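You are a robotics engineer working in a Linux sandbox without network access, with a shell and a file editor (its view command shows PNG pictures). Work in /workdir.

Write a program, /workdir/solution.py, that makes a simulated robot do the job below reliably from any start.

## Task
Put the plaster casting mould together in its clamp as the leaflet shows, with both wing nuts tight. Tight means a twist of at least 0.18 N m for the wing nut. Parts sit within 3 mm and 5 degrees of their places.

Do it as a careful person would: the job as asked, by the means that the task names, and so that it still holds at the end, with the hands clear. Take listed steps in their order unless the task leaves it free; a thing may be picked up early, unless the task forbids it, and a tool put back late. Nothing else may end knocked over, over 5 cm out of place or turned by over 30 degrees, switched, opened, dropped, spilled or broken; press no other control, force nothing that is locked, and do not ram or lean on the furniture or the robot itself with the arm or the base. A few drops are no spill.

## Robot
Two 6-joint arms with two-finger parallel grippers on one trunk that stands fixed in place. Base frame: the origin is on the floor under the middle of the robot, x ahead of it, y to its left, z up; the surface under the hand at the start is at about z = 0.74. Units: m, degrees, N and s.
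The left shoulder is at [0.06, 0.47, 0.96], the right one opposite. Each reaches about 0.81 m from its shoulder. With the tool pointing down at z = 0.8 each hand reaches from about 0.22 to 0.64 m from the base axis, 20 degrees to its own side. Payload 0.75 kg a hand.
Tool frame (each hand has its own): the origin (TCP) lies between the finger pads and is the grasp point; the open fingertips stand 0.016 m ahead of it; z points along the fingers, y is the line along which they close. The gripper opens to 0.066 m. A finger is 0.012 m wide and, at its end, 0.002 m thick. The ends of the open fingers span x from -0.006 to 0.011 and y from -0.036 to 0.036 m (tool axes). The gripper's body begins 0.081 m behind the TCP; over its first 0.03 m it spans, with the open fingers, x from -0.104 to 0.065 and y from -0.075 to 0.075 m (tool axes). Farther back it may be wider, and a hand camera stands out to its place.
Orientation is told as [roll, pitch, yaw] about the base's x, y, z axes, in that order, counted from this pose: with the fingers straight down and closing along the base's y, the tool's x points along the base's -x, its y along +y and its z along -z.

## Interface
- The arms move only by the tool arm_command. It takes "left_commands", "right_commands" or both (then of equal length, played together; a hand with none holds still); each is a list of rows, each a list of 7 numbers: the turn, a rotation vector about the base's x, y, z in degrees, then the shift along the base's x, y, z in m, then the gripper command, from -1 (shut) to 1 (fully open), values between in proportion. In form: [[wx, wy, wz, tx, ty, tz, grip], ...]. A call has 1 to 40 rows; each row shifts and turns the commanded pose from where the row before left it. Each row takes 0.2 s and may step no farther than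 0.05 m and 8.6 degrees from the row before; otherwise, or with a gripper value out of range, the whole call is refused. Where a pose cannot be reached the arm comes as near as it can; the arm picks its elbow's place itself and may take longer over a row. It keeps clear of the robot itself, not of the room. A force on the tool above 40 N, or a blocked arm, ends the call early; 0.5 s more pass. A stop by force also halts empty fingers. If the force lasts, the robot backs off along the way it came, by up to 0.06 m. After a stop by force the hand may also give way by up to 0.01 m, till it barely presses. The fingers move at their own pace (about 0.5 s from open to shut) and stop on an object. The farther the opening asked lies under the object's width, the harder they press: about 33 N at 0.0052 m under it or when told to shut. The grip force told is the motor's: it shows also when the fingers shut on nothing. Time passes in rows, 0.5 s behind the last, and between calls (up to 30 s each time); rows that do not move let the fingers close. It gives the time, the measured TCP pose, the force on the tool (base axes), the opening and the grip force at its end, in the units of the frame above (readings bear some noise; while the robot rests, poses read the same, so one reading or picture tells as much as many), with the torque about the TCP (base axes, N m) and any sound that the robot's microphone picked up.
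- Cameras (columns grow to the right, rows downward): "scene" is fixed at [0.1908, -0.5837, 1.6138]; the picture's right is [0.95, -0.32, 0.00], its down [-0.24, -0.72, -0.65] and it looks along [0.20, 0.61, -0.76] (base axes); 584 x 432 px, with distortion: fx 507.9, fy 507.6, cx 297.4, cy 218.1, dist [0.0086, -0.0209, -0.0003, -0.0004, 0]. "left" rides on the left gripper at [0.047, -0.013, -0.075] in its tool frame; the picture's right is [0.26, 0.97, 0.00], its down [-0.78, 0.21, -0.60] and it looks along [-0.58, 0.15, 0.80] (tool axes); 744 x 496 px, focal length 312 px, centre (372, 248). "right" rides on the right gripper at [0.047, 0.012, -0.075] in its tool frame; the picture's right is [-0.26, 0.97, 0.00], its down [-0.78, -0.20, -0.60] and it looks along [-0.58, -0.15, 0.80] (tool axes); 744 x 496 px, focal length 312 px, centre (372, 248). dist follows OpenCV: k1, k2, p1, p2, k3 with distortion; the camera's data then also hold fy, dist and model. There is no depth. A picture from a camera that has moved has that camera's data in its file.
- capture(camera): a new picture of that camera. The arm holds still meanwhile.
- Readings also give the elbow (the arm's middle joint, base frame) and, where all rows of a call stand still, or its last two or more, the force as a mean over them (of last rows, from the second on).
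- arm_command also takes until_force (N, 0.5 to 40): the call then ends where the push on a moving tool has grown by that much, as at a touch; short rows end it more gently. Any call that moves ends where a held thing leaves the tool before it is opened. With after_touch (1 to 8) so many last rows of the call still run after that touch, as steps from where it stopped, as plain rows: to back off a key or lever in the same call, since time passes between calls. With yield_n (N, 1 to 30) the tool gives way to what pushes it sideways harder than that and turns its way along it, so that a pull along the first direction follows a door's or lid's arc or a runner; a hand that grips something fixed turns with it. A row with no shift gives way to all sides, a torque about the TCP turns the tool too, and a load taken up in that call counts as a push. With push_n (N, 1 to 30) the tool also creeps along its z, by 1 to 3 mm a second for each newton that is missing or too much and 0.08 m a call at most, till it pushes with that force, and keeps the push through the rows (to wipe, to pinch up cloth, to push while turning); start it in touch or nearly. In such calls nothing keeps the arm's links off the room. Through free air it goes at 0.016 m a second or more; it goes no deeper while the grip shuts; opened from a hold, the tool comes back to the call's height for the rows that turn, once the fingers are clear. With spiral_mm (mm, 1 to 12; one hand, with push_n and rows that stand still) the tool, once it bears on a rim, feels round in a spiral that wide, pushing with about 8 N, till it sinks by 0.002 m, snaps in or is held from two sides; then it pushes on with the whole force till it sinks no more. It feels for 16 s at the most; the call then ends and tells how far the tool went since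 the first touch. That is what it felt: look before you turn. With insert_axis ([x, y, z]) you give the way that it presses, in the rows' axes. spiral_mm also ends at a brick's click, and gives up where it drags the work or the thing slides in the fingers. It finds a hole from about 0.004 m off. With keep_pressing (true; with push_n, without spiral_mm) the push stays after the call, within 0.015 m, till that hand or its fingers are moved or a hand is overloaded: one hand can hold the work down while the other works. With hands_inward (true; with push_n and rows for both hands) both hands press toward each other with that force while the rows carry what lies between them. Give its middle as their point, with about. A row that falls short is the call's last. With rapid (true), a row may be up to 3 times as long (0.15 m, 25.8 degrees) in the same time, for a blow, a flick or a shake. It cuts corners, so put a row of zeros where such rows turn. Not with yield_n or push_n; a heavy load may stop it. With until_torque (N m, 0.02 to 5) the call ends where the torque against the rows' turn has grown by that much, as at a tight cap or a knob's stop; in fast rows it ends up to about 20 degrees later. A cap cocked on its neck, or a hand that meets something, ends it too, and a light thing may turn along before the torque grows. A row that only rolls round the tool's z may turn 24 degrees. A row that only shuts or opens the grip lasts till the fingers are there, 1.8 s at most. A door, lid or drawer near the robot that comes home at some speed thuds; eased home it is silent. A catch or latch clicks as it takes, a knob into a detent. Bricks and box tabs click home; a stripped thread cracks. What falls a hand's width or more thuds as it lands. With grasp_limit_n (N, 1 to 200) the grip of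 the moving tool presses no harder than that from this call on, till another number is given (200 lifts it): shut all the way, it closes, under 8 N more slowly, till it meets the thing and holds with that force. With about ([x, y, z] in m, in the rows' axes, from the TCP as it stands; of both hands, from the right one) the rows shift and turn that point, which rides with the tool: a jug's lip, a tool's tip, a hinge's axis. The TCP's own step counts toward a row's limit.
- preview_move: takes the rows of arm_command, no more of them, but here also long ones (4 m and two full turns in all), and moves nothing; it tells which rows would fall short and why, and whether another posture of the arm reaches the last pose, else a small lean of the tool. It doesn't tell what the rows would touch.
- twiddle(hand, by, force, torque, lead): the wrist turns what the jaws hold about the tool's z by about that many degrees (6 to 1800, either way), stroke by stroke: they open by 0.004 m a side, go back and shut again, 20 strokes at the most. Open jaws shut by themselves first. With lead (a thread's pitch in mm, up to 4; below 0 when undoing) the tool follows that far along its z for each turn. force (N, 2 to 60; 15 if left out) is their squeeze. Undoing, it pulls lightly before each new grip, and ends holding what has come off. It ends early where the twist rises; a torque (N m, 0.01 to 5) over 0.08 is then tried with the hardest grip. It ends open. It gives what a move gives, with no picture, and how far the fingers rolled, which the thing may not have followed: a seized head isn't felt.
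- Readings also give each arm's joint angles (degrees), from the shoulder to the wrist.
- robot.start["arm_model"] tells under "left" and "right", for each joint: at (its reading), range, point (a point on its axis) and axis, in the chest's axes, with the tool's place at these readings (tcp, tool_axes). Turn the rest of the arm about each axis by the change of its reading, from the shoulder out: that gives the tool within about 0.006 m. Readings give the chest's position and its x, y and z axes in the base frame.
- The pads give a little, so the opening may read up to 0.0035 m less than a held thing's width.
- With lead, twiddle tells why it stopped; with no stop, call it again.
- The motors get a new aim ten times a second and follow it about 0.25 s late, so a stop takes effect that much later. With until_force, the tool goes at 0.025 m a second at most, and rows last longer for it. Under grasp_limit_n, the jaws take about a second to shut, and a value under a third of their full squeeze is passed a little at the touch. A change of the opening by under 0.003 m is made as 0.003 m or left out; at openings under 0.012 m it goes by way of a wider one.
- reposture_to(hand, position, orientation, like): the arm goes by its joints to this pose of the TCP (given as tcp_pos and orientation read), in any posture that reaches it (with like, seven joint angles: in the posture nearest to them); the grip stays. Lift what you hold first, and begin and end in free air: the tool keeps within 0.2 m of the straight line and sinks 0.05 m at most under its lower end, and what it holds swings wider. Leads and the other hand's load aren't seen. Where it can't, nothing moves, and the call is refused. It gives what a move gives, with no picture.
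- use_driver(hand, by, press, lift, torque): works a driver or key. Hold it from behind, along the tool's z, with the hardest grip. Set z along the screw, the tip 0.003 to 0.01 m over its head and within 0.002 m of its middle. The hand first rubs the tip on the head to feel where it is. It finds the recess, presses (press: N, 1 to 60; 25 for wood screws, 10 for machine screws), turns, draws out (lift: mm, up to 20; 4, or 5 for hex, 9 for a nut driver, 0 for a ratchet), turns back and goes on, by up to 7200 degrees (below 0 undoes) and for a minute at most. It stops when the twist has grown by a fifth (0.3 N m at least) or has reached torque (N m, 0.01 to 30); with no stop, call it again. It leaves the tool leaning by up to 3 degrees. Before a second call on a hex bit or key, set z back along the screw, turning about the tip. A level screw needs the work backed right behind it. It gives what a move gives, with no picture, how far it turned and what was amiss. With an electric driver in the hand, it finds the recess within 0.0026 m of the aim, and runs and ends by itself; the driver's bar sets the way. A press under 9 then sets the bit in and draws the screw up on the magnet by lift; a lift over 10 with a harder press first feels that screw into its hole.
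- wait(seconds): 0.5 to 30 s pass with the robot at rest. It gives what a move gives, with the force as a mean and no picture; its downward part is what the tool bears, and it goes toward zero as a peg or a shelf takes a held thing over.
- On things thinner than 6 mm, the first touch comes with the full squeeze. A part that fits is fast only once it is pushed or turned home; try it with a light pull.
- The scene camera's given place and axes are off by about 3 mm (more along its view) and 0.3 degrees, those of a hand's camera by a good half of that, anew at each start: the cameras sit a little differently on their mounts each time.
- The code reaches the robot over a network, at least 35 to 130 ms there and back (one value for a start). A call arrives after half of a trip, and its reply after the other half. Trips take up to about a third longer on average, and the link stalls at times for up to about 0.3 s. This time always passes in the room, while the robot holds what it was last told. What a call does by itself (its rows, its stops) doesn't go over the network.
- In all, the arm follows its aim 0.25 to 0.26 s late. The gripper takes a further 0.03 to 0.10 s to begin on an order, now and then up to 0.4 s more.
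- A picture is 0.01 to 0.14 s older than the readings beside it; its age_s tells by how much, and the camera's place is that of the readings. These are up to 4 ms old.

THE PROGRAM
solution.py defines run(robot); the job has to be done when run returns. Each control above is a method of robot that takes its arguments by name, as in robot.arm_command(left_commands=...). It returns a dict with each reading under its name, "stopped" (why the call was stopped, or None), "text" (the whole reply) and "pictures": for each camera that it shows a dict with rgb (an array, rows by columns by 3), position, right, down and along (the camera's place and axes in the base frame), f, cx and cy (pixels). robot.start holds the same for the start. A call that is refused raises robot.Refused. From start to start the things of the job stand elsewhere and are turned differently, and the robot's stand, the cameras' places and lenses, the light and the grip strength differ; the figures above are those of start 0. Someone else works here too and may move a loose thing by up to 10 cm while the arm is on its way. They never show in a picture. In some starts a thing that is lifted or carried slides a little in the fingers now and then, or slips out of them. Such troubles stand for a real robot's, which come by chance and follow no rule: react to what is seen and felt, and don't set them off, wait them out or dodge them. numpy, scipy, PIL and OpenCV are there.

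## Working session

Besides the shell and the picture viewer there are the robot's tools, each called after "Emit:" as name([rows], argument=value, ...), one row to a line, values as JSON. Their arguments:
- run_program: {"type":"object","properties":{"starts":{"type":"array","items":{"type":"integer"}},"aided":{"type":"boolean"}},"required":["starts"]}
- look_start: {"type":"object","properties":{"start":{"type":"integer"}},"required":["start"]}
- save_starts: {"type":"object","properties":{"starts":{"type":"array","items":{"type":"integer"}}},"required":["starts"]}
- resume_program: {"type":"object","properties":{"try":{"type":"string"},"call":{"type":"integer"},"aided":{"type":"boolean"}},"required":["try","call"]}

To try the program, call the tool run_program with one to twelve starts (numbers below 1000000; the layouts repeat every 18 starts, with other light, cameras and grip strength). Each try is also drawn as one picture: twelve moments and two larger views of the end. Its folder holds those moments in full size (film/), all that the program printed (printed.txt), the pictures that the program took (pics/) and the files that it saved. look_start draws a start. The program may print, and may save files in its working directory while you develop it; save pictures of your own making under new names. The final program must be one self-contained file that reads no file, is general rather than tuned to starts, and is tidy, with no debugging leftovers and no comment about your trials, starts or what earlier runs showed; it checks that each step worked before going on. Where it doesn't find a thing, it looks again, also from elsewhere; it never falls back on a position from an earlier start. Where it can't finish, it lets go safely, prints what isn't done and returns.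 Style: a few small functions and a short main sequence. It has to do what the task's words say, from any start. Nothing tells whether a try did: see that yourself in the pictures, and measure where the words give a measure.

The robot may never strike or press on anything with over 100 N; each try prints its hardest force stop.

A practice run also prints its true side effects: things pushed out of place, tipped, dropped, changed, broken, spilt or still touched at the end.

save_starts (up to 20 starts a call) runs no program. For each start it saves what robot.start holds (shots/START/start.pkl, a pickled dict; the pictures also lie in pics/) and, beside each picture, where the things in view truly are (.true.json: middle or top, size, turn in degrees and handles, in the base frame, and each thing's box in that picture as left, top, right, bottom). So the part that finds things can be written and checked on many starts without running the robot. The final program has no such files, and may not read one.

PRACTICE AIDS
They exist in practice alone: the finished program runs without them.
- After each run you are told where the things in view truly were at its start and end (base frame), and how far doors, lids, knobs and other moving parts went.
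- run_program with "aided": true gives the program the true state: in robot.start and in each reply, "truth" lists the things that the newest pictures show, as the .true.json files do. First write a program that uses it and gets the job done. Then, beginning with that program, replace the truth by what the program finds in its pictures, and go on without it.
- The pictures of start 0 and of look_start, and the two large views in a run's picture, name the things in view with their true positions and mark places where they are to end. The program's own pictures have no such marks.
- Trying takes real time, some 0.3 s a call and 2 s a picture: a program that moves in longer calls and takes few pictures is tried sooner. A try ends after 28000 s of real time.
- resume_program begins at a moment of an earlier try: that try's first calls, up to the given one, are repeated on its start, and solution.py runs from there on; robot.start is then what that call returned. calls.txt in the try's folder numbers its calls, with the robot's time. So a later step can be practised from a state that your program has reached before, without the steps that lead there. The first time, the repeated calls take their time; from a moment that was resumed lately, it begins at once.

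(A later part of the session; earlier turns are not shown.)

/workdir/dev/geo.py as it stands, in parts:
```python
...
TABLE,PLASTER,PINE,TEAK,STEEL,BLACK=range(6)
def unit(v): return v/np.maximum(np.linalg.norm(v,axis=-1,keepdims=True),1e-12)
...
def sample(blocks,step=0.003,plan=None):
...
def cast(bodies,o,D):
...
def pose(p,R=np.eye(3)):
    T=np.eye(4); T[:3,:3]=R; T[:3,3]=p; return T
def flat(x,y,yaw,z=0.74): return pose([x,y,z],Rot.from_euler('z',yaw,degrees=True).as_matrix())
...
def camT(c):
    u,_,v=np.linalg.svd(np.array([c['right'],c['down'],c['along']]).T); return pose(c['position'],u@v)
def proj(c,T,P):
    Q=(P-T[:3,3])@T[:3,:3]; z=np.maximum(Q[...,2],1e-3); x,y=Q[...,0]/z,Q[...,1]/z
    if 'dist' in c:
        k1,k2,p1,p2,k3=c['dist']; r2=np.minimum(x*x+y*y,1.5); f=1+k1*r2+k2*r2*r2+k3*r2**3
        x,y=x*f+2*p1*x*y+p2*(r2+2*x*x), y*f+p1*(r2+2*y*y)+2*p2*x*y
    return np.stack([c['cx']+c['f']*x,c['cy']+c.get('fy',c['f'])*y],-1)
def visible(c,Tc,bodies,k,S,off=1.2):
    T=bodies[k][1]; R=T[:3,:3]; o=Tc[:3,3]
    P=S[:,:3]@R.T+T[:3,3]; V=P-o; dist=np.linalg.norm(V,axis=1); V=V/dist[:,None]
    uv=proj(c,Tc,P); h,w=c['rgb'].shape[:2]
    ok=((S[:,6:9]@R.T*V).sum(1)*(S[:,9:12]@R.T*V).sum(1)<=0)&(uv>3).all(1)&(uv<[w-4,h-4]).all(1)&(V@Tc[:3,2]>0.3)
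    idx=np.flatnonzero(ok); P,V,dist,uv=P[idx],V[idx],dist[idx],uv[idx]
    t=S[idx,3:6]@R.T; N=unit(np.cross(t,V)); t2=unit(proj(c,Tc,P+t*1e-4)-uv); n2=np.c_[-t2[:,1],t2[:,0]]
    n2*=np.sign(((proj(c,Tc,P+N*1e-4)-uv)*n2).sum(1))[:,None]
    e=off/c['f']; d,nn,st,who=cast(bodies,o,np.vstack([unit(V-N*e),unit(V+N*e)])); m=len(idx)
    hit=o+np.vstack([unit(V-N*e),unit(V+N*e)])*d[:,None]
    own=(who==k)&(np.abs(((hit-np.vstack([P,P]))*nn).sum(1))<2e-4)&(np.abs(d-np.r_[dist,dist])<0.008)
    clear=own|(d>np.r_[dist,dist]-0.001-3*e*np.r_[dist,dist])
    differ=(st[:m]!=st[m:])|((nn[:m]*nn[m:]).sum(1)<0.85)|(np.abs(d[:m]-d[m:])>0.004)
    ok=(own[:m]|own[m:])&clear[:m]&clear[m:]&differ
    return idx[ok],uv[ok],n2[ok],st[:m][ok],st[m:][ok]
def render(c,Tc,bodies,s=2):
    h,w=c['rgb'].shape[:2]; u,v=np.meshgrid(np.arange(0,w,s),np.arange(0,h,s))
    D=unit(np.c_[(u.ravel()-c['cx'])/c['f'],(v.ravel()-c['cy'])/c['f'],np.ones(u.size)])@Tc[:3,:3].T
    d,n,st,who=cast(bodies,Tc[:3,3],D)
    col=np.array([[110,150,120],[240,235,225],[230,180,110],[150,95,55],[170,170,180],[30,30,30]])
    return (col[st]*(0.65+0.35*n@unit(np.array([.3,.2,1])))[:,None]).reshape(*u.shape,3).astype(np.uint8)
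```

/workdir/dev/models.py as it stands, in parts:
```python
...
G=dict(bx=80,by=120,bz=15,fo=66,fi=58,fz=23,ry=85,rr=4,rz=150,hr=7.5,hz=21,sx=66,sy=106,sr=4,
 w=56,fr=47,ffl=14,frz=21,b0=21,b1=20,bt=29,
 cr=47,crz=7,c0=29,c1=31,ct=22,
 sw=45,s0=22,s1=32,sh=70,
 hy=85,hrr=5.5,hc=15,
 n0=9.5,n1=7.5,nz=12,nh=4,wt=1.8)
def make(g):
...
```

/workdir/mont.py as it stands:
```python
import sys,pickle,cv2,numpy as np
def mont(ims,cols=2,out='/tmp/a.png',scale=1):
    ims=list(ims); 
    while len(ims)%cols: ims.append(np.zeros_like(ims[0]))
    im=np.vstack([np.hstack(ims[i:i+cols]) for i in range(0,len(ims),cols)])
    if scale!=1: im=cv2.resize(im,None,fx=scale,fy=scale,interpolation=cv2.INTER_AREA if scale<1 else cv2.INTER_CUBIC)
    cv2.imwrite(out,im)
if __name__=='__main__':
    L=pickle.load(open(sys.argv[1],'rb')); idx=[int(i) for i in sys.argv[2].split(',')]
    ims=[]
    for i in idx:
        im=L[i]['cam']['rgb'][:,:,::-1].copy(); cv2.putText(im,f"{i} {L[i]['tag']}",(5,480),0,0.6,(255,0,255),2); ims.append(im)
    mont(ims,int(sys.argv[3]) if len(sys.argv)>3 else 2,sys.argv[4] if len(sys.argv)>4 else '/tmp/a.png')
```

View /tmp/a.png

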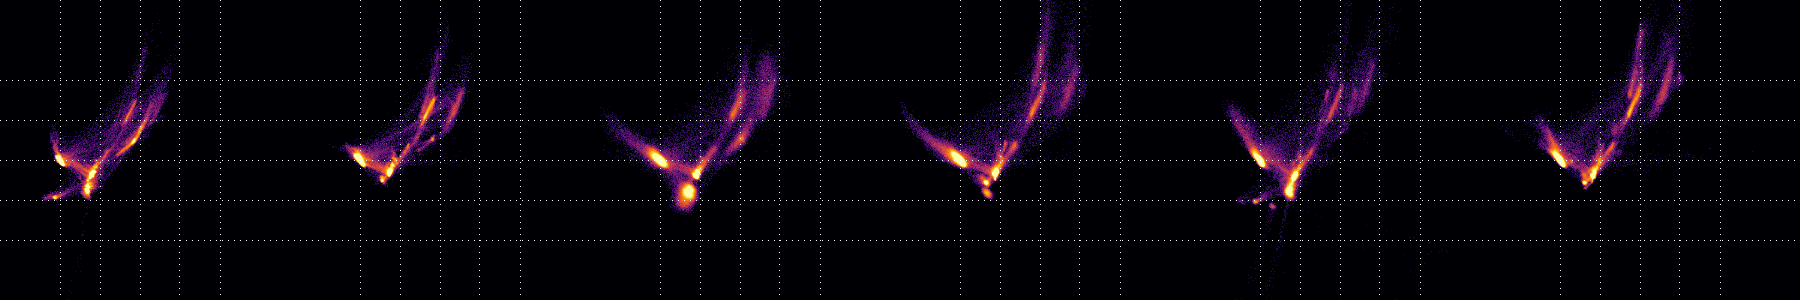

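```bash
cd /workdir; python3 - <<'E'
s=open('dev/geo.py').read()
old=s[s.index('def visible'):s.index('def render')]
new='''def visible(c,Tc,bodies,k,S):
    T=bodies[k][1]; R=T[:3,:3]; o=Tc[:3,3]
    P=S[:,:3]@R.T+T[:3,3]; V=P-o; dist=np.linalg.norm(V,axis=1); V=V/dist[:,None]
    uv=proj(c,Tc,P); h,w=c['rgb'].shape[:2]
    ok=((S[:,6:9]@R.T*V).sum(1)*(S[:,9:12]@R.T*V).sum(1)<=0)&(uv>3).all(1)&(uv<[w-4,h-4]).all(1)&(V@Tc[:3,2]>0.3)
    idx=np.flatnonzero(ok); P,V,dist,uv=P[idx],V[idx],dist[idx],uv[idx]
    t=S[idx,3:6]@R.T; N=unit(np.cross(t,V)); t2=unit(proj(c,Tc,P+t*1e-4)-uv); n2=np.c_[-t2[:,1],t2[:,0]]
    n2*=np.sign(((proj(c,Tc,P+N*1e-4)-uv)*n2).sum(1))[:,None]
    m=len(idx); e=1.0/c['f']; D=np.vstack([unit(V-N*e),unit(V+N*e)])
    d,nn,st,who=cast(bodies,o,D); dd=np.r_[dist,dist]
    off=((o+D*d[:,None]-np.vstack([P,P]))*nn).sum(1)
    on=(np.abs(off)<1e-4+0.3*e*dd)&(np.abs(d-dd)<0.002+6*e*dd)
    own=on&(who==k); clear=on|(d>dd)
    crease=on[:m]&on[m:]&(((nn[m:]-nn[:m])*N).sum(1)<0)
    differ=(st[:m]!=st[m:])|(~crease&(((nn[:m]*nn[m:]).sum(1)<0.85)|(np.abs(d[:m]-d[m:])>0.004+6*e*dist)))
    ok=(own[:m]|own[m:])&clear[:m]&clear[m:]&differ
    return idx[ok],uv[ok],n2[ok],st[:m][ok],st[m:][ok],(nn[m:,2]-nn[:m,2])[ok]
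def soft(x,edge,width): return np.clip((x-edge)/(2*width)+0.5,0,1)
def classes(rgb):
    l=np.log(cv2.GaussianBlur(rgb.astype(np.float32),(0,0),0.6)+8)
    a,b,L=l[...,0]-l[...,1],l[...,2]-l[...,1],l[...,1]
    g=(a+b<-0.14)&(a<-0.04)&(L>3.9)
    a0,b0,L0=[np.median(x[g]) for x in (a,b,L)] if g.mean()>0.01 else (-0.14,-0.12,5.0)
    a,b,L=a-a0,b-b0,L-L0
    lit=soft(L,-0.95,0.2); wood=soft(a-b,0.26,0.08)*soft(a,0.12,0.04); green=1-soft(a,0.07,0.035); teak=soft(a+0.35*b,0.33,0.05)
    grey=(1-wood)*(1-green)
    return np.dstack([green*lit,grey*soft(L,-0.5,0.2),wood*(1-teak)*lit,wood*teak*soft(L,-1.6,0.2),np.maximum(grey,0.6*green*(1-soft(L,-0.25,0.1))),(1-lit)*(1-wood)]).astype(np.float32)
def at(im,uv): 
    uv=uv.astype(np.float32); return cv2.remap(im,uv[...,0],uv[...,1],cv2.INTER_LINEAR,borderMode=cv2.BORDER_REPLICATE)
def match(c,uv,n2,A,B,up,sig):
    if 'cls' not in c: c['cls']=classes(c['rgb']); c['flt']=c['rgb'].astype(np.float32)
    if not len(uv): return np.zeros(0),np.zeros(0)
    W=int(min(16,np.ceil(2.5*np.max(sig))))+3
    t=np.arange(-W,W+.1,0.5); pts=uv[:,None]+n2[:,None]*t[:,None]; tg=np.c_[n2[:,1],-n2[:,0]][:,None]
    I=sum(at(c['flt'],pts+tg*s) for s in(-1.2,0,1.2))/3; C=at(c['cls'],pts)
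    dI=np.roll(I,-2,1)-np.roll(I,2,1); g=np.linalg.norm(dI,axis=2)/1.73; k=np.arange(len(uv))
    fit=(0.05+np.roll(C[k,:,A],4,1))*(0.05+np.roll(C[k,:,B],-4,1))
    fit*=np.where(((A==B)&(np.abs(up)>0.5))[:,None]&(dI.sum(2)*up[:,None]<0),0.1,1)
    fit*=1-np.maximum(np.roll(C[...,BLACK],4,1)*(A!=BLACK)[:,None],np.roll(C[...,BLACK],-4,1)*(B!=BLACK)[:,None])*0.9
    peak=(g>=np.roll(g,1,1))&(g>np.roll(g,-1,1))&(np.abs(t)<=W-2.5)
    q=peak*fit*g**2/(g**2+64)*(g+30)/(g+60)
    j=(q*np.exp(-0.5*(t/np.reshape(sig,(-1,1)))**2)).argmax(1).clip(1,len(t)-2)
    a,b,d=g[k,j-1],g[k,j],g[k,j+1]
    return t[j]+0.25*(a-d)/np.minimum(a-2*b+d,-1e-6).clip(None,-np.abs(a-d)/2-1e-6),q[k,j]
'''
open('dev/geo.py','w').write(s.replace(old,new))
E
cat > dev/ba.py <<'E'
import sys; sys.path[:0]=['/workdir','/workdir/dev']
from models import *
import pickle,json
from mont import mont
from base import fk,ik,Rori
rng=np.random.default_rng(0)
def side(x,y,yaw): return flat(x,y,yaw+180)@pose([0,-0.0305,0])
def jac(c,Tc,P):
    # d uv / d world point
    return np.stack([(proj(c,Tc,P+e*1e-5)-proj(c,Tc,P))/1e-5 for e in np.eye(3)],-1)
def lever(P,o):
    r=P-o; J=np.zeros((len(P),3,6)); J[:,:,:3]=np.eye(3)
    for i in range(3): J[:,:,3+i]=np.cross(np.eye(3)[i],r)
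    return J
def nudge(T,v):
    T=T.copy(); T[:3,:3]=Rot.from_rotvec(v[3:]).as_matrix()@T[:3,:3]; T[:3,3]+=v[:3]; return T
def fingermask(c):
    if 'cls' not in c: c['cls']=classes(c['rgb']); c['flt']=c['rgb'].astype(np.float32)
    m=cv2.morphologyEx((c['cls'][...,BLACK]>0.5).astype(np.uint8),cv2.MORPH_OPEN,np.ones((9,9),np.uint8))
    return cv2.dilate(m,np.ones((9,9),np.uint8))
def coarse(c,Tc,things,M,S,sd):
    if 'cls' not in c: c['cls']=classes(c['rgb']); c['flt']=c['rgb'].astype(np.float32)
    C=c['cls']; h,w=C.shape[:2]; sd=np.array(sd)
    for delta in (14,9,6,4,2.5):
        B=[(M[n],T) for n,T in things]; rows=[]
        for k,(n,T) in enumerate(things):
            idx,uv,n2,a,b,up=visible(c,Tc,B,k,S[n]); ok=(a!=b)&(a!=STEEL)&(b!=STEEL)
            rows.append(np.c_[S[n][idx,:3]@T[:3,:3].T+T[:3,3],uv,n2,a,b][ok])
        r=np.vstack(rows); r=r[::max(1,len(r)//400)]
        if len(r)<20: return Tc
        P,uv,n2,a,b=r[:,:3],r[:,3:5],r[:,5:7],r[:,7].astype(int),r[:,8].astype(int)
        J=-jac(c,Tc,P)@lever(P,Tc[:3,3]); Cb=cv2.GaussianBlur(C,(0,0),delta/2.5)
        X=rng.normal(size=(1500,6))*sd; X[0]=0
        U=uv+np.einsum('nij,hj->hni',J,X)
        def f(U):
            x=U[...,0].round().astype(int).clip(0,w-1); y=U[...,1].round().astype(int).clip(0,h-1); return Cb[y,x,a]-Cb[y,x,b]
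        sc=(f(U-n2*delta)-f(U+n2*delta)).mean(1); top=X[np.argsort(-sc)[:20]]
        Tc=nudge(Tc,top.mean(0)); sd=np.maximum(top.std(0)*1.2,sd*0.4)
    return Tc
def draw(c,Tc,things,M,S,z=1):
    im=cv2.resize(np.ascontiguousarray(c['rgb'][:,:,::-1]),None,fx=z,fy=z,interpolation=cv2.INTER_CUBIC); B=[(M[n],T) for n,T in things]
    for k,(n,T) in enumerate(things):
        for p in visible(c,Tc,B,k,S[n])[1]: cv2.circle(im,tuple(((p+.5)*z-.5).round().astype(int)),1 if z>1 else 0,(255,0,255),-1)
    return im
def adjust(pics,objs,G,free,sig,its=1):
    # pics: dict(c,T,T0,sd,ids); objs: list [name,T,T0,sd]
    for it in range(its):
        M=make(G); SP={k:sample(v) for k,v in M.items()}; S={k:v[0] for k,v in SP.items()}
        dS={}
        for f in free:
            M2=make({**G,f:G[f]+0.01}); dS[f]={k:(sample(M2[k],plan=SP[k][1])[0][:,:3]-S[k][:,:3])/0.01 for k in M}
        n=len(free)+6*len(objs)+6*len(pics); H=np.zeros((n,n)); g=np.zeros(n); o0=len(free); p0=o0+6*len(objs); allr=[]
        for pi,p in enumerate(pics):
            c,Tc=p['c'],p['T']; B=[(M[objs[i][0]],objs[i][1]) for i in p['ids']]; rs=[]
            if 'mask' not in p: p['mask']=fingermask(c)
            for k,i in enumerate(p['ids']):
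                name,T=objs[i][:2]
                idx,uv,n2,a,b,up=visible(c,Tc,B,k,S[name])
                ok=p['mask'][uv[:,1].astype(int),uv[:,0].astype(int)]==0
                idx,uv,n2,a,b,up=[x[ok] for x in(idx,uv,n2,a,b,up)]
                if not len(idx): continue
                r,q=match(c,uv,n2,a,b,up,sig); w=np.where(q>0.1,q,0)/(1+(r/(sig*0.6))**2)**2/0.7**2
                P=S[name][idx,:3]@T[:3,:3].T+T[:3,3]; Jn=np.einsum('ni,nij->nj',n2,jac(c,Tc,P))
                J=np.c_[np.array([(Jn*(dS[f][name][idx]@T[:3,:3].T)).sum(1) for f in free]).reshape(len(free),len(idx)).T,np.einsum('ni,nij->nj',Jn,lever(P,T[:3,3])),-np.einsum('ni,nij->nj',Jn,lever(P,Tc[:3,3]))]
                ix=np.r_[0:o0,o0+6*i:o0+6*i+6,p0+6*pi:p0+6*pi+6]
                H[np.ix_(ix,ix)]+=J.T@(J*w[:,None]); g[ix]+=J.T@(w*r); rs.append(np.abs(r[q>0.2]))
            p['res']=np.median(np.concatenate(rs)) if rs and len(np.concatenate(rs)) else 9; p['n']=sum(map(len,rs))
        def prior(k,T,T0,sd):
            e=np.r_[T0[:3,3]-T[:3,3],Rot.from_matrix(T0[:3,:3]@T[:3,:3].T).as_rotvec()]; w=1/np.array(sd)**2
            H[k:k+6,k:k+6]+=np.diag(w); g[k:k+6]+=w*e
        for i,o in enumerate(objs): prior(o0+6*i,*o[1:4])
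        for i,p in enumerate(pics): prior(p0+6*i,p['T'],p['T0'],p['sd'])
        H[:o0,:o0]+=np.eye(o0)*2
        x=np.linalg.solve(H,g)
        for i,f in enumerate(free): G[f]+=x[i]
        for i,o in enumerate(objs): o[1]=nudge(o[1],x[o0+6*i:o0+6*i+6])
        for i,p in enumerate(pics): p['T']=nudge(p['T'],x[p0+6*i:p0+6*i+6])
    print(sig,' '.join('%s=%.2f'%(f,G[f]) for f in free),'| res',np.round([p['res'] for p in pics],1))
    return M,S
if __name__=='__main__':
    sd=[.0004,.0004,1e-6,1e-6,1e-6,.005]
    T=[('clamp',flat(0.49,0,0)),('foot',flat(.335,.266,130)),('collar',flat(.369,.452,80)),('bar',flat(.518,.3,78)),('side',side(.441,-.287,176)),('side',side(.316,-.048,-31)),('side',side(.613,.074,25)),('side',side(.619,-.157,-78)),('nut',flat(.555,-.333,-33)),('nut',flat(.357,-.148,101)),('foot',flat(.295,.184,132))]
    objs=[[n,t,t,sd] for n,t in T]; objs[0][3]=[.01,.01,1e-6,1e-6,1e-6,.02]
    pics=[]; hs=[.01,.01,.01,.07,.07,.07]
    L=pickle.load(open('runs/004_start0/log.pkl','rb'))
    for i in [0,1,2,3,4,5,6,7,8,9,11,12,13,15,16,17,18]: pics.append(dict(c=L[i]['cam'],log=L[i],ids=[0,1 if i==0 else 10,2,3,4,5,6,7,8,9]))
    L=pickle.load(open('runs/005_start0/log.pkl','rb'))
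    for i in [0,1,2,3,4,5,6,7,8,11,17,22,27,28]: pics.append(dict(c=L[i]['cam'],log=L[i],ids=[0,1,3,4,5,6,7,8,9]+[2]*(i<24)))
    G.update(bx=78,by=117,sx=64,sy=103)
    M=make(G); S={k:sample(v)[0] for k,v in M.items()}
    for p in pics:
        p['T0']=camT(p['c']); p['sd']=hs; p['T']=coarse(p['c'],p['T0'],[objs[i][:2] for i in p['ids']],M,S,[.005,.005,.005,.035,.035,.035])
    fr=[k for k in G if k not in('w','sw','sh','ct','bt','cr','crz','sr')]
    adjust(pics,objs,G,[],5,2)
    for s in (5,4,3,2,1.5): M,S=adjust(pics,objs,G,fr,s,3)
    for p in pics:
        print(p['log']['arm'],p['log']['tag'],p['n'],((p['T'][:3,3]-p['T0'][:3,3])*1000).round(1),Rot.from_matrix(p['T'][:3,:3]@p['T0'][:3,:3].T).as_rotvec(degrees=True).round(2),p['log']['read'][p['log']['arm']+'_joint angles'])
        for k in('cls','flt'): p['c'].pop(k)
    print(objs[0][1].round(4))
    pickle.dump((pics,objs,G),open('dev/ba.pkl','wb'))
    mont([draw(pics[i]['c'],pics[i]['T'],[objs[j][:2] for j in pics[i]['ids']],M,S,2)[:640,300:1200] for i in(0,6,8,11,13,16)],2)
E
time python3 dev/ba.py
```

```text
5  | res [0.5 0.5 0.9 0.9 0.3 0.3 0.3 0.5 0.4 0.5 0.7 0.9 0.5 0.7 0.6 0.7 0.9 0.4
 1.  2.4 0.6 0.8 0.5 0.6 0.5 0.2 0.6 0.4 0.3 0.6 1. ]
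5 bx=77.89 by=115.24 bz=17.17 fo=67.71 fi=57.49 fz=23.10 ry=85.49 rr=3.70 rz=151.26 hr=6.54 hz=26.16 sx=64.28 sy=102.34 fr=44.90 ffl=14.03 frz=18.73 b0=21.46 b1=20.89 c0=29.71 c1=32.03 s0=21.92 s1=31.07 hy=85.36 hrr=5.29 hc=15.16 n0=9.31 n1=7.67 nz=11.15 nh=4.33 wt=1.77 | res [0.2 0.4 0.4 0.3 0.2 0.2 0.2 0.3 0.2 0.3 0.3 0.3 0.3 0.4 0.4 0.4 0.4 0.3
 0.4 2.9 0.3 0.4 0.3 0.3 0.2 0.1 0.3 0.2 0.2 0.3 0.5]
4 bx=77.88 by=115.23 bz=17.23 fo=67.89 fi=57.39 fz=22.93 ry=85.47 rr=3.72 rz=151.67 hr=6.43 hz=26.41 sx=64.28 sy=102.35 fr=44.71 ffl=14.02 frz=18.85 b0=21.17 b1=21.05 c0=29.76 c1=32.93 s0=21.94 s1=31.07 hy=85.23 hrr=5.17 hc=15.11 n0=9.36 n1=7.67 nz=11.12 nh=4.39 wt=1.78 | res [0.2 0.2 0.4 0.4 0.1 0.2 0.2 0.3 0.2 0.2 0.3 0.3 0.3 0.3 0.4 0.3 0.4 0.3
 0.4 1.1 0.3 0.3 0.3 0.3 0.2 0.1 0.3 0.1 0.1 0.3 0.4]
3 bx=77.84 by=115.19 bz=17.27 fo=67.95 fi=57.32 fz=22.84 ry=85.37 rr=3.72 rz=151.84 hr=6.51 hz=26.32 sx=64.27 sy=102.33 fr=44.61 ffl=14.02 frz=18.88 b0=21.17 b1=21.13 c0=29.79 c1=33.32 s0=21.95 s1=31.07 hy=85.10 hrr=5.05 hc=15.07 n0=9.40 n1=7.65 nz=11.09 nh=4.45 wt=1.81 | res [0.2 0.2 0.4 0.4 0.1 0.2 0.2 0.3 0.1 0.2 0.3 0.3 0.3 0.3 0.3 0.3 0.4 0.3
 0.4 1.  0.2 0.3 0.3 0.3 0.2 0.1 0.3 0.1 0.2 0.3 0.4]
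2 bx=77.78 by=115.12 bz=17.25 fo=67.92 fi=57.29 fz=22.82 ry=85.27 rr=3.77 rz=151.70 hr=6.64 hz=26.25 sx=64.26 sy=102.31 fr=44.53 ffl=14.02 frz=18.85 b0=21.17 b1=21.19 c0=29.78 c1=33.52 s0=21.94 s1=31.06 hy=85.00 hrr=5.01 hc=15.06 n0=9.45 n1=7.64 nz=11.01 nh=4.46 wt=1.83 | res [0.2 0.2 0.3 0.3 0.1 0.1 0.2 0.3 0.1 0.2 0.3 0.3 0.3 0.3 0.3 0.2 0.3 0.2
 0.3 0.8 0.2 0.3 0.3 0.2 0.2 0.1 0.2 0.1 0.1 0.3 0.4]
1.5 bx=77.74 by=115.09 bz=17.20 fo=67.83 fi=57.35 fz=22.89 ry=85.24 rr=3.76 rz=151.53 hr=6.72 hz=26.22 sx=64.28 sy=102.31 fr=44.48 ffl=14.02 frz=18.83 b0=21.17 b1=21.22 c0=29.78 c1=33.66 s0=21.92 s1=31.04 hy=84.92 hrr=4.98 hc=15.07 n0=9.47 n1=7.62 nz=10.96 nh=4.40 wt=1.84 | res [0.2 0.1 0.2 0.3 0.1 0.1 0.2 0.2 0.1 0.2 0.2 0.3 0.3 0.2 0.3 0.2 0.3 0.2
 0.3 0.8 0.2 0.3 0.3 0.2 0.1 0.1 0.2 0.1 0.1 0.3 0.3]
left foot 588 [ 2.5  0.6 -0.9] [0.12 0.9  0.39] [36.9, 6.5, 0.0, 117.6, 0.0, 55.8, 37.1]
left foot 204 [2.9 2.2 0. ] [-0.13  0.98  0.54] [37.1, 12.0, 0.0, 121.3, -1.0, 46.0, 77.6]
left foot 624 [ 1.2 -0.4 -0.1] [0.28 1.05 0.57] [36.1, 23.5, 0.0, 105.2, 0.9, 66.7, -13.7]
left foot 1251 [ 1.7 -0.1 -0.6] [0.29 0.98 0.5 ] [36.0, 0.5, 0.0, 146.1, 8.5, 9.0, -22.6]
left collar 258 [ 1.5 -1.2 -1. ] [-0.43  0.65  0.48] [2.9, 0.3, 0.0, 125.4, 1.0, 54.5, 1.8]
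left collar 267 [ 2.1 -0.6 -0.5] [-0.6   0.87  0.51] [2.6, 7.0, 0.0, 127.8, 1.1, 44.8, -8.1]
left collar 277 [ 3.  -0.4 -0.5] [-0.67  1.08  0.62] [2.6, -4.6, 0.0, 152.1, 9.0, 8.0, -16.4]
left bar 201 [3.2 0.3 0.9] [-0.32  1.3   0.28] [19.7, 31.4, 0.0, 81.3, 0.8, 67.6, 7.4]
left bar 118 [ 2.  -0.7  0.2] [-0.06  0.87  0.5 ] [19.7, 35.5, 0.0, 83.8, 0.8, 60.3, 7.4]
left bar 154 [ 2.  -1.  -0.3] [0.11 0.77 0.74] [19.8, 22.8, 0.0, 115.1, 2.3, 17.9, 5.7]
left base 1051 [ 1.2 -0.1 -0.1] [0.42 0.95 0.26] [46.7, 27.2, 0.0, 76.6, 1.3, 51.7, 1.3]
left base 889 [ 4.   1.7 -0. ] [0.11 1.17 0.07] [45.8, 27.7, 0.0, 77.2, 1.0, 49.9, 44.5]
left base 990 [ 2.1  0.5 -0.5] [0.41 0.91 0.4 ] [46.8, 18.1, 0.0, 104.5, 3.2, 18.6, -0.8]
right base 980 [ 3.6 -3.2  1.6] [0.83 0.89 1.72] [46.8, 27.6, 0.0, 75.6, 1.9, 52.8, 0.9]
right base 1100 [ 5.1 -4.1  1.6] [0.05 0.19 0.38] [46.9, 17.8, 0.0, 104.3, 5.1, 19.5, -2.6]
right side 232 [ 4.5 -4.7  1.6] [2.42 1.41 1.33] [24.3, 23.8, 0.0, 95.3, 0.6, 60.1, 23.9]
right side 1849 [ 1.5 -0.2 -0.7] [2.35 1.59 1.34] [27.2, 23.9, 0.0, 95.9, 1.4, 62.3, -62.8]
right nut 249 [ 3.5 -1.6 -0.7] [2.5  1.12 1.3 ] [15.2, 44.2, 0.0, 74.4, 1.5, 62.3, -42.6]
right nut 53 [-4.5 -0.9 -0.1] [-0.41 -2.68  1.54] [15.3, 44.3, 0.0, 76.5, 0.1, 59.4, 48.3]
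right nut 14 [ 8.4  3.9 -4.3] [-0.67  1.42 -2.83] [15.4, 32.6, 0.0, 109.0, 0.3, 9.2, 48.0]
right nut 142 [ 3.7 -3.5  0.7] [0.16 0.65 0.11] [15.1, 32.5, 0.0, 108.9, 8.1, 11.5, -50.4]
right side 1842 [ 1.6  0.1 -0.8] [2.45 1.48 1.18] [22.1, 21.7, 0.0, 100.2, 1.4, 60.9, -68.0]
right side 703 [ 3.5 -0.9  0.2] [2.26 1.4  1.14] [23.8, 19.4, 0.0, 103.9, 1.4, 58.2, -22.2]
right side 311 [ 4.4 -3.7  1.2] [2.11 1.42 1.22] [26.3, 18.9, 0.0, 104.7, 0.9, 56.8, 25.4]
right side 193 [ 3.5 -6.   2.2] [1.95 1.74 1.21] [28.1, 19.5, 0.0, 102.9, -0.2, 57.5, 73.0]
right side 119 [ 0.6 -7.5  1.5] [2.26 1.74 1.34] [28.4, 22.3, 0.0, 98.3, -1.1, 59.9, 118.6]
right g1 500 [ 3.3 -3.5  1.8] [1.85 1.54 2.13] [25.3, 7.7, 0.0, 92.3, -3.5, 71.3, 26.0]
left g1 409 [ 1.3 -0.  -1.1] [-0.77  0.71  0.27] [3.4, -5.2, 0.0, 117.2, 0.9, 68.3, 3.3]
left pre 288 [ 2.2 -0.4 -0.3] [-0.43  0.95  0.55] [10.5, 9.8, 0.0, 129.6, 1.1, 40.1, 0.0]
right under 1019 [ 4.  -0.7  4.1] [ 2.2  -0.5   0.91] [38.8, 21.4, 0.0, 90.8, 42.1, 50.5, -73.5]
right under 681 [ 6.9 -1.9  5.4] [ 1.59 -1.51 -0.15] [36.6, 21.9, 0.0, 101.8, 74.9, 37.4, -100.4]
[[ 1.000e+00 -1.100e-03  0.000e+00  4.848e-01]
 [ 1.100e-03  1.000e+00 -0.000e+00  3.000e-04]
 [-0.000e+00  0.000e+00  1.000e+00  7.400e-01]
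 [ 0.000e+00  0.000e+00  0.000e+00  1.000e+00]]
real	0m26.752s
user	0m33.619s
sys	0m0.736s
```

View /tmp/a.png

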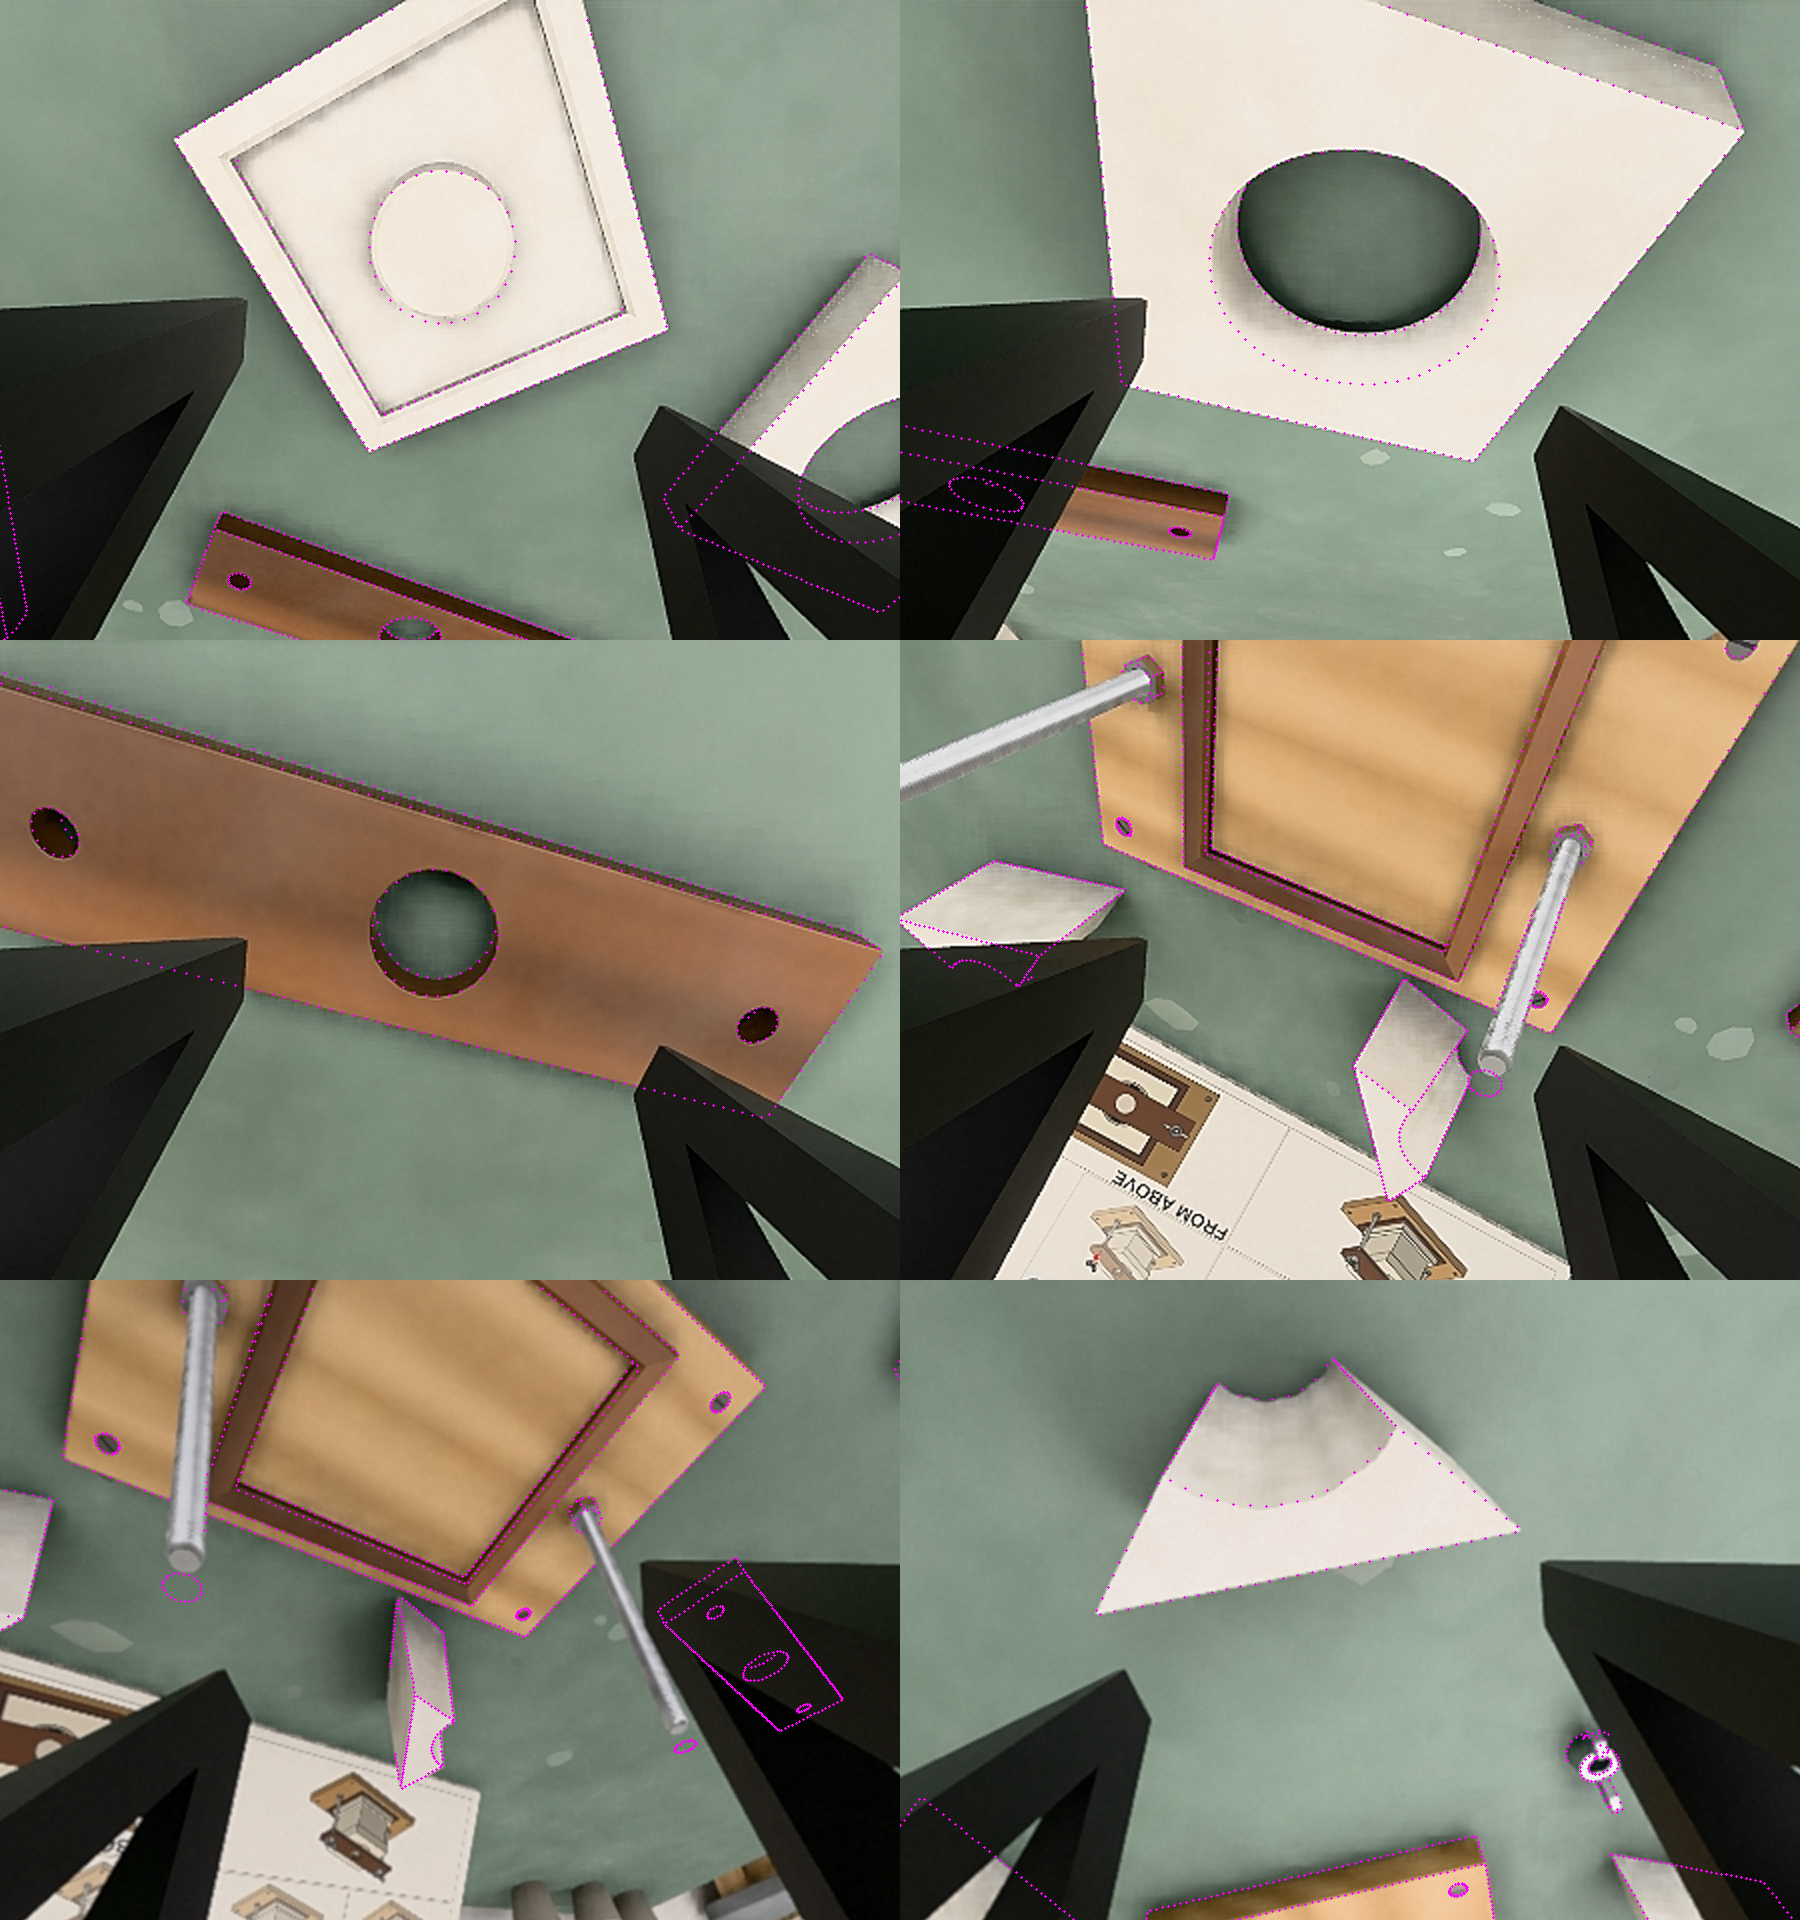

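```bash
cd /workdir; cat > dev/t3.py <<'E'
import sys; sys.path[:0]=['/workdir','/workdir/dev']
import pickle,numpy as np,cv2
from mont import mont
A=pickle.load(open('runs/004_start0/log.pkl','rb')); B=pickle.load(open('runs/005_start0/log.pkl','rb'))
def crop(l,x,y,w=150,h=112,lo=0,hi=255):
    im=l['cam']['rgb'][y:y+h,x:x+w,::-1].astype(float)
    return cv2.resize(np.clip((im-lo)*255/(hi-lo),0,255).astype(np.uint8),(600,448),interpolation=cv2.INTER_CUBIC)
mont([crop(A[1],340,50,lo=140),crop(A[3],200,40,lo=100),crop(A[2],60,20,lo=140),crop(A[13],280,60,hi=200),crop(B[27],335,175,180,135,lo=40,hi=200),crop(B[28],40,0,100,75)],3)
E
python3 dev/t3.py
```

```text
(no output)
```

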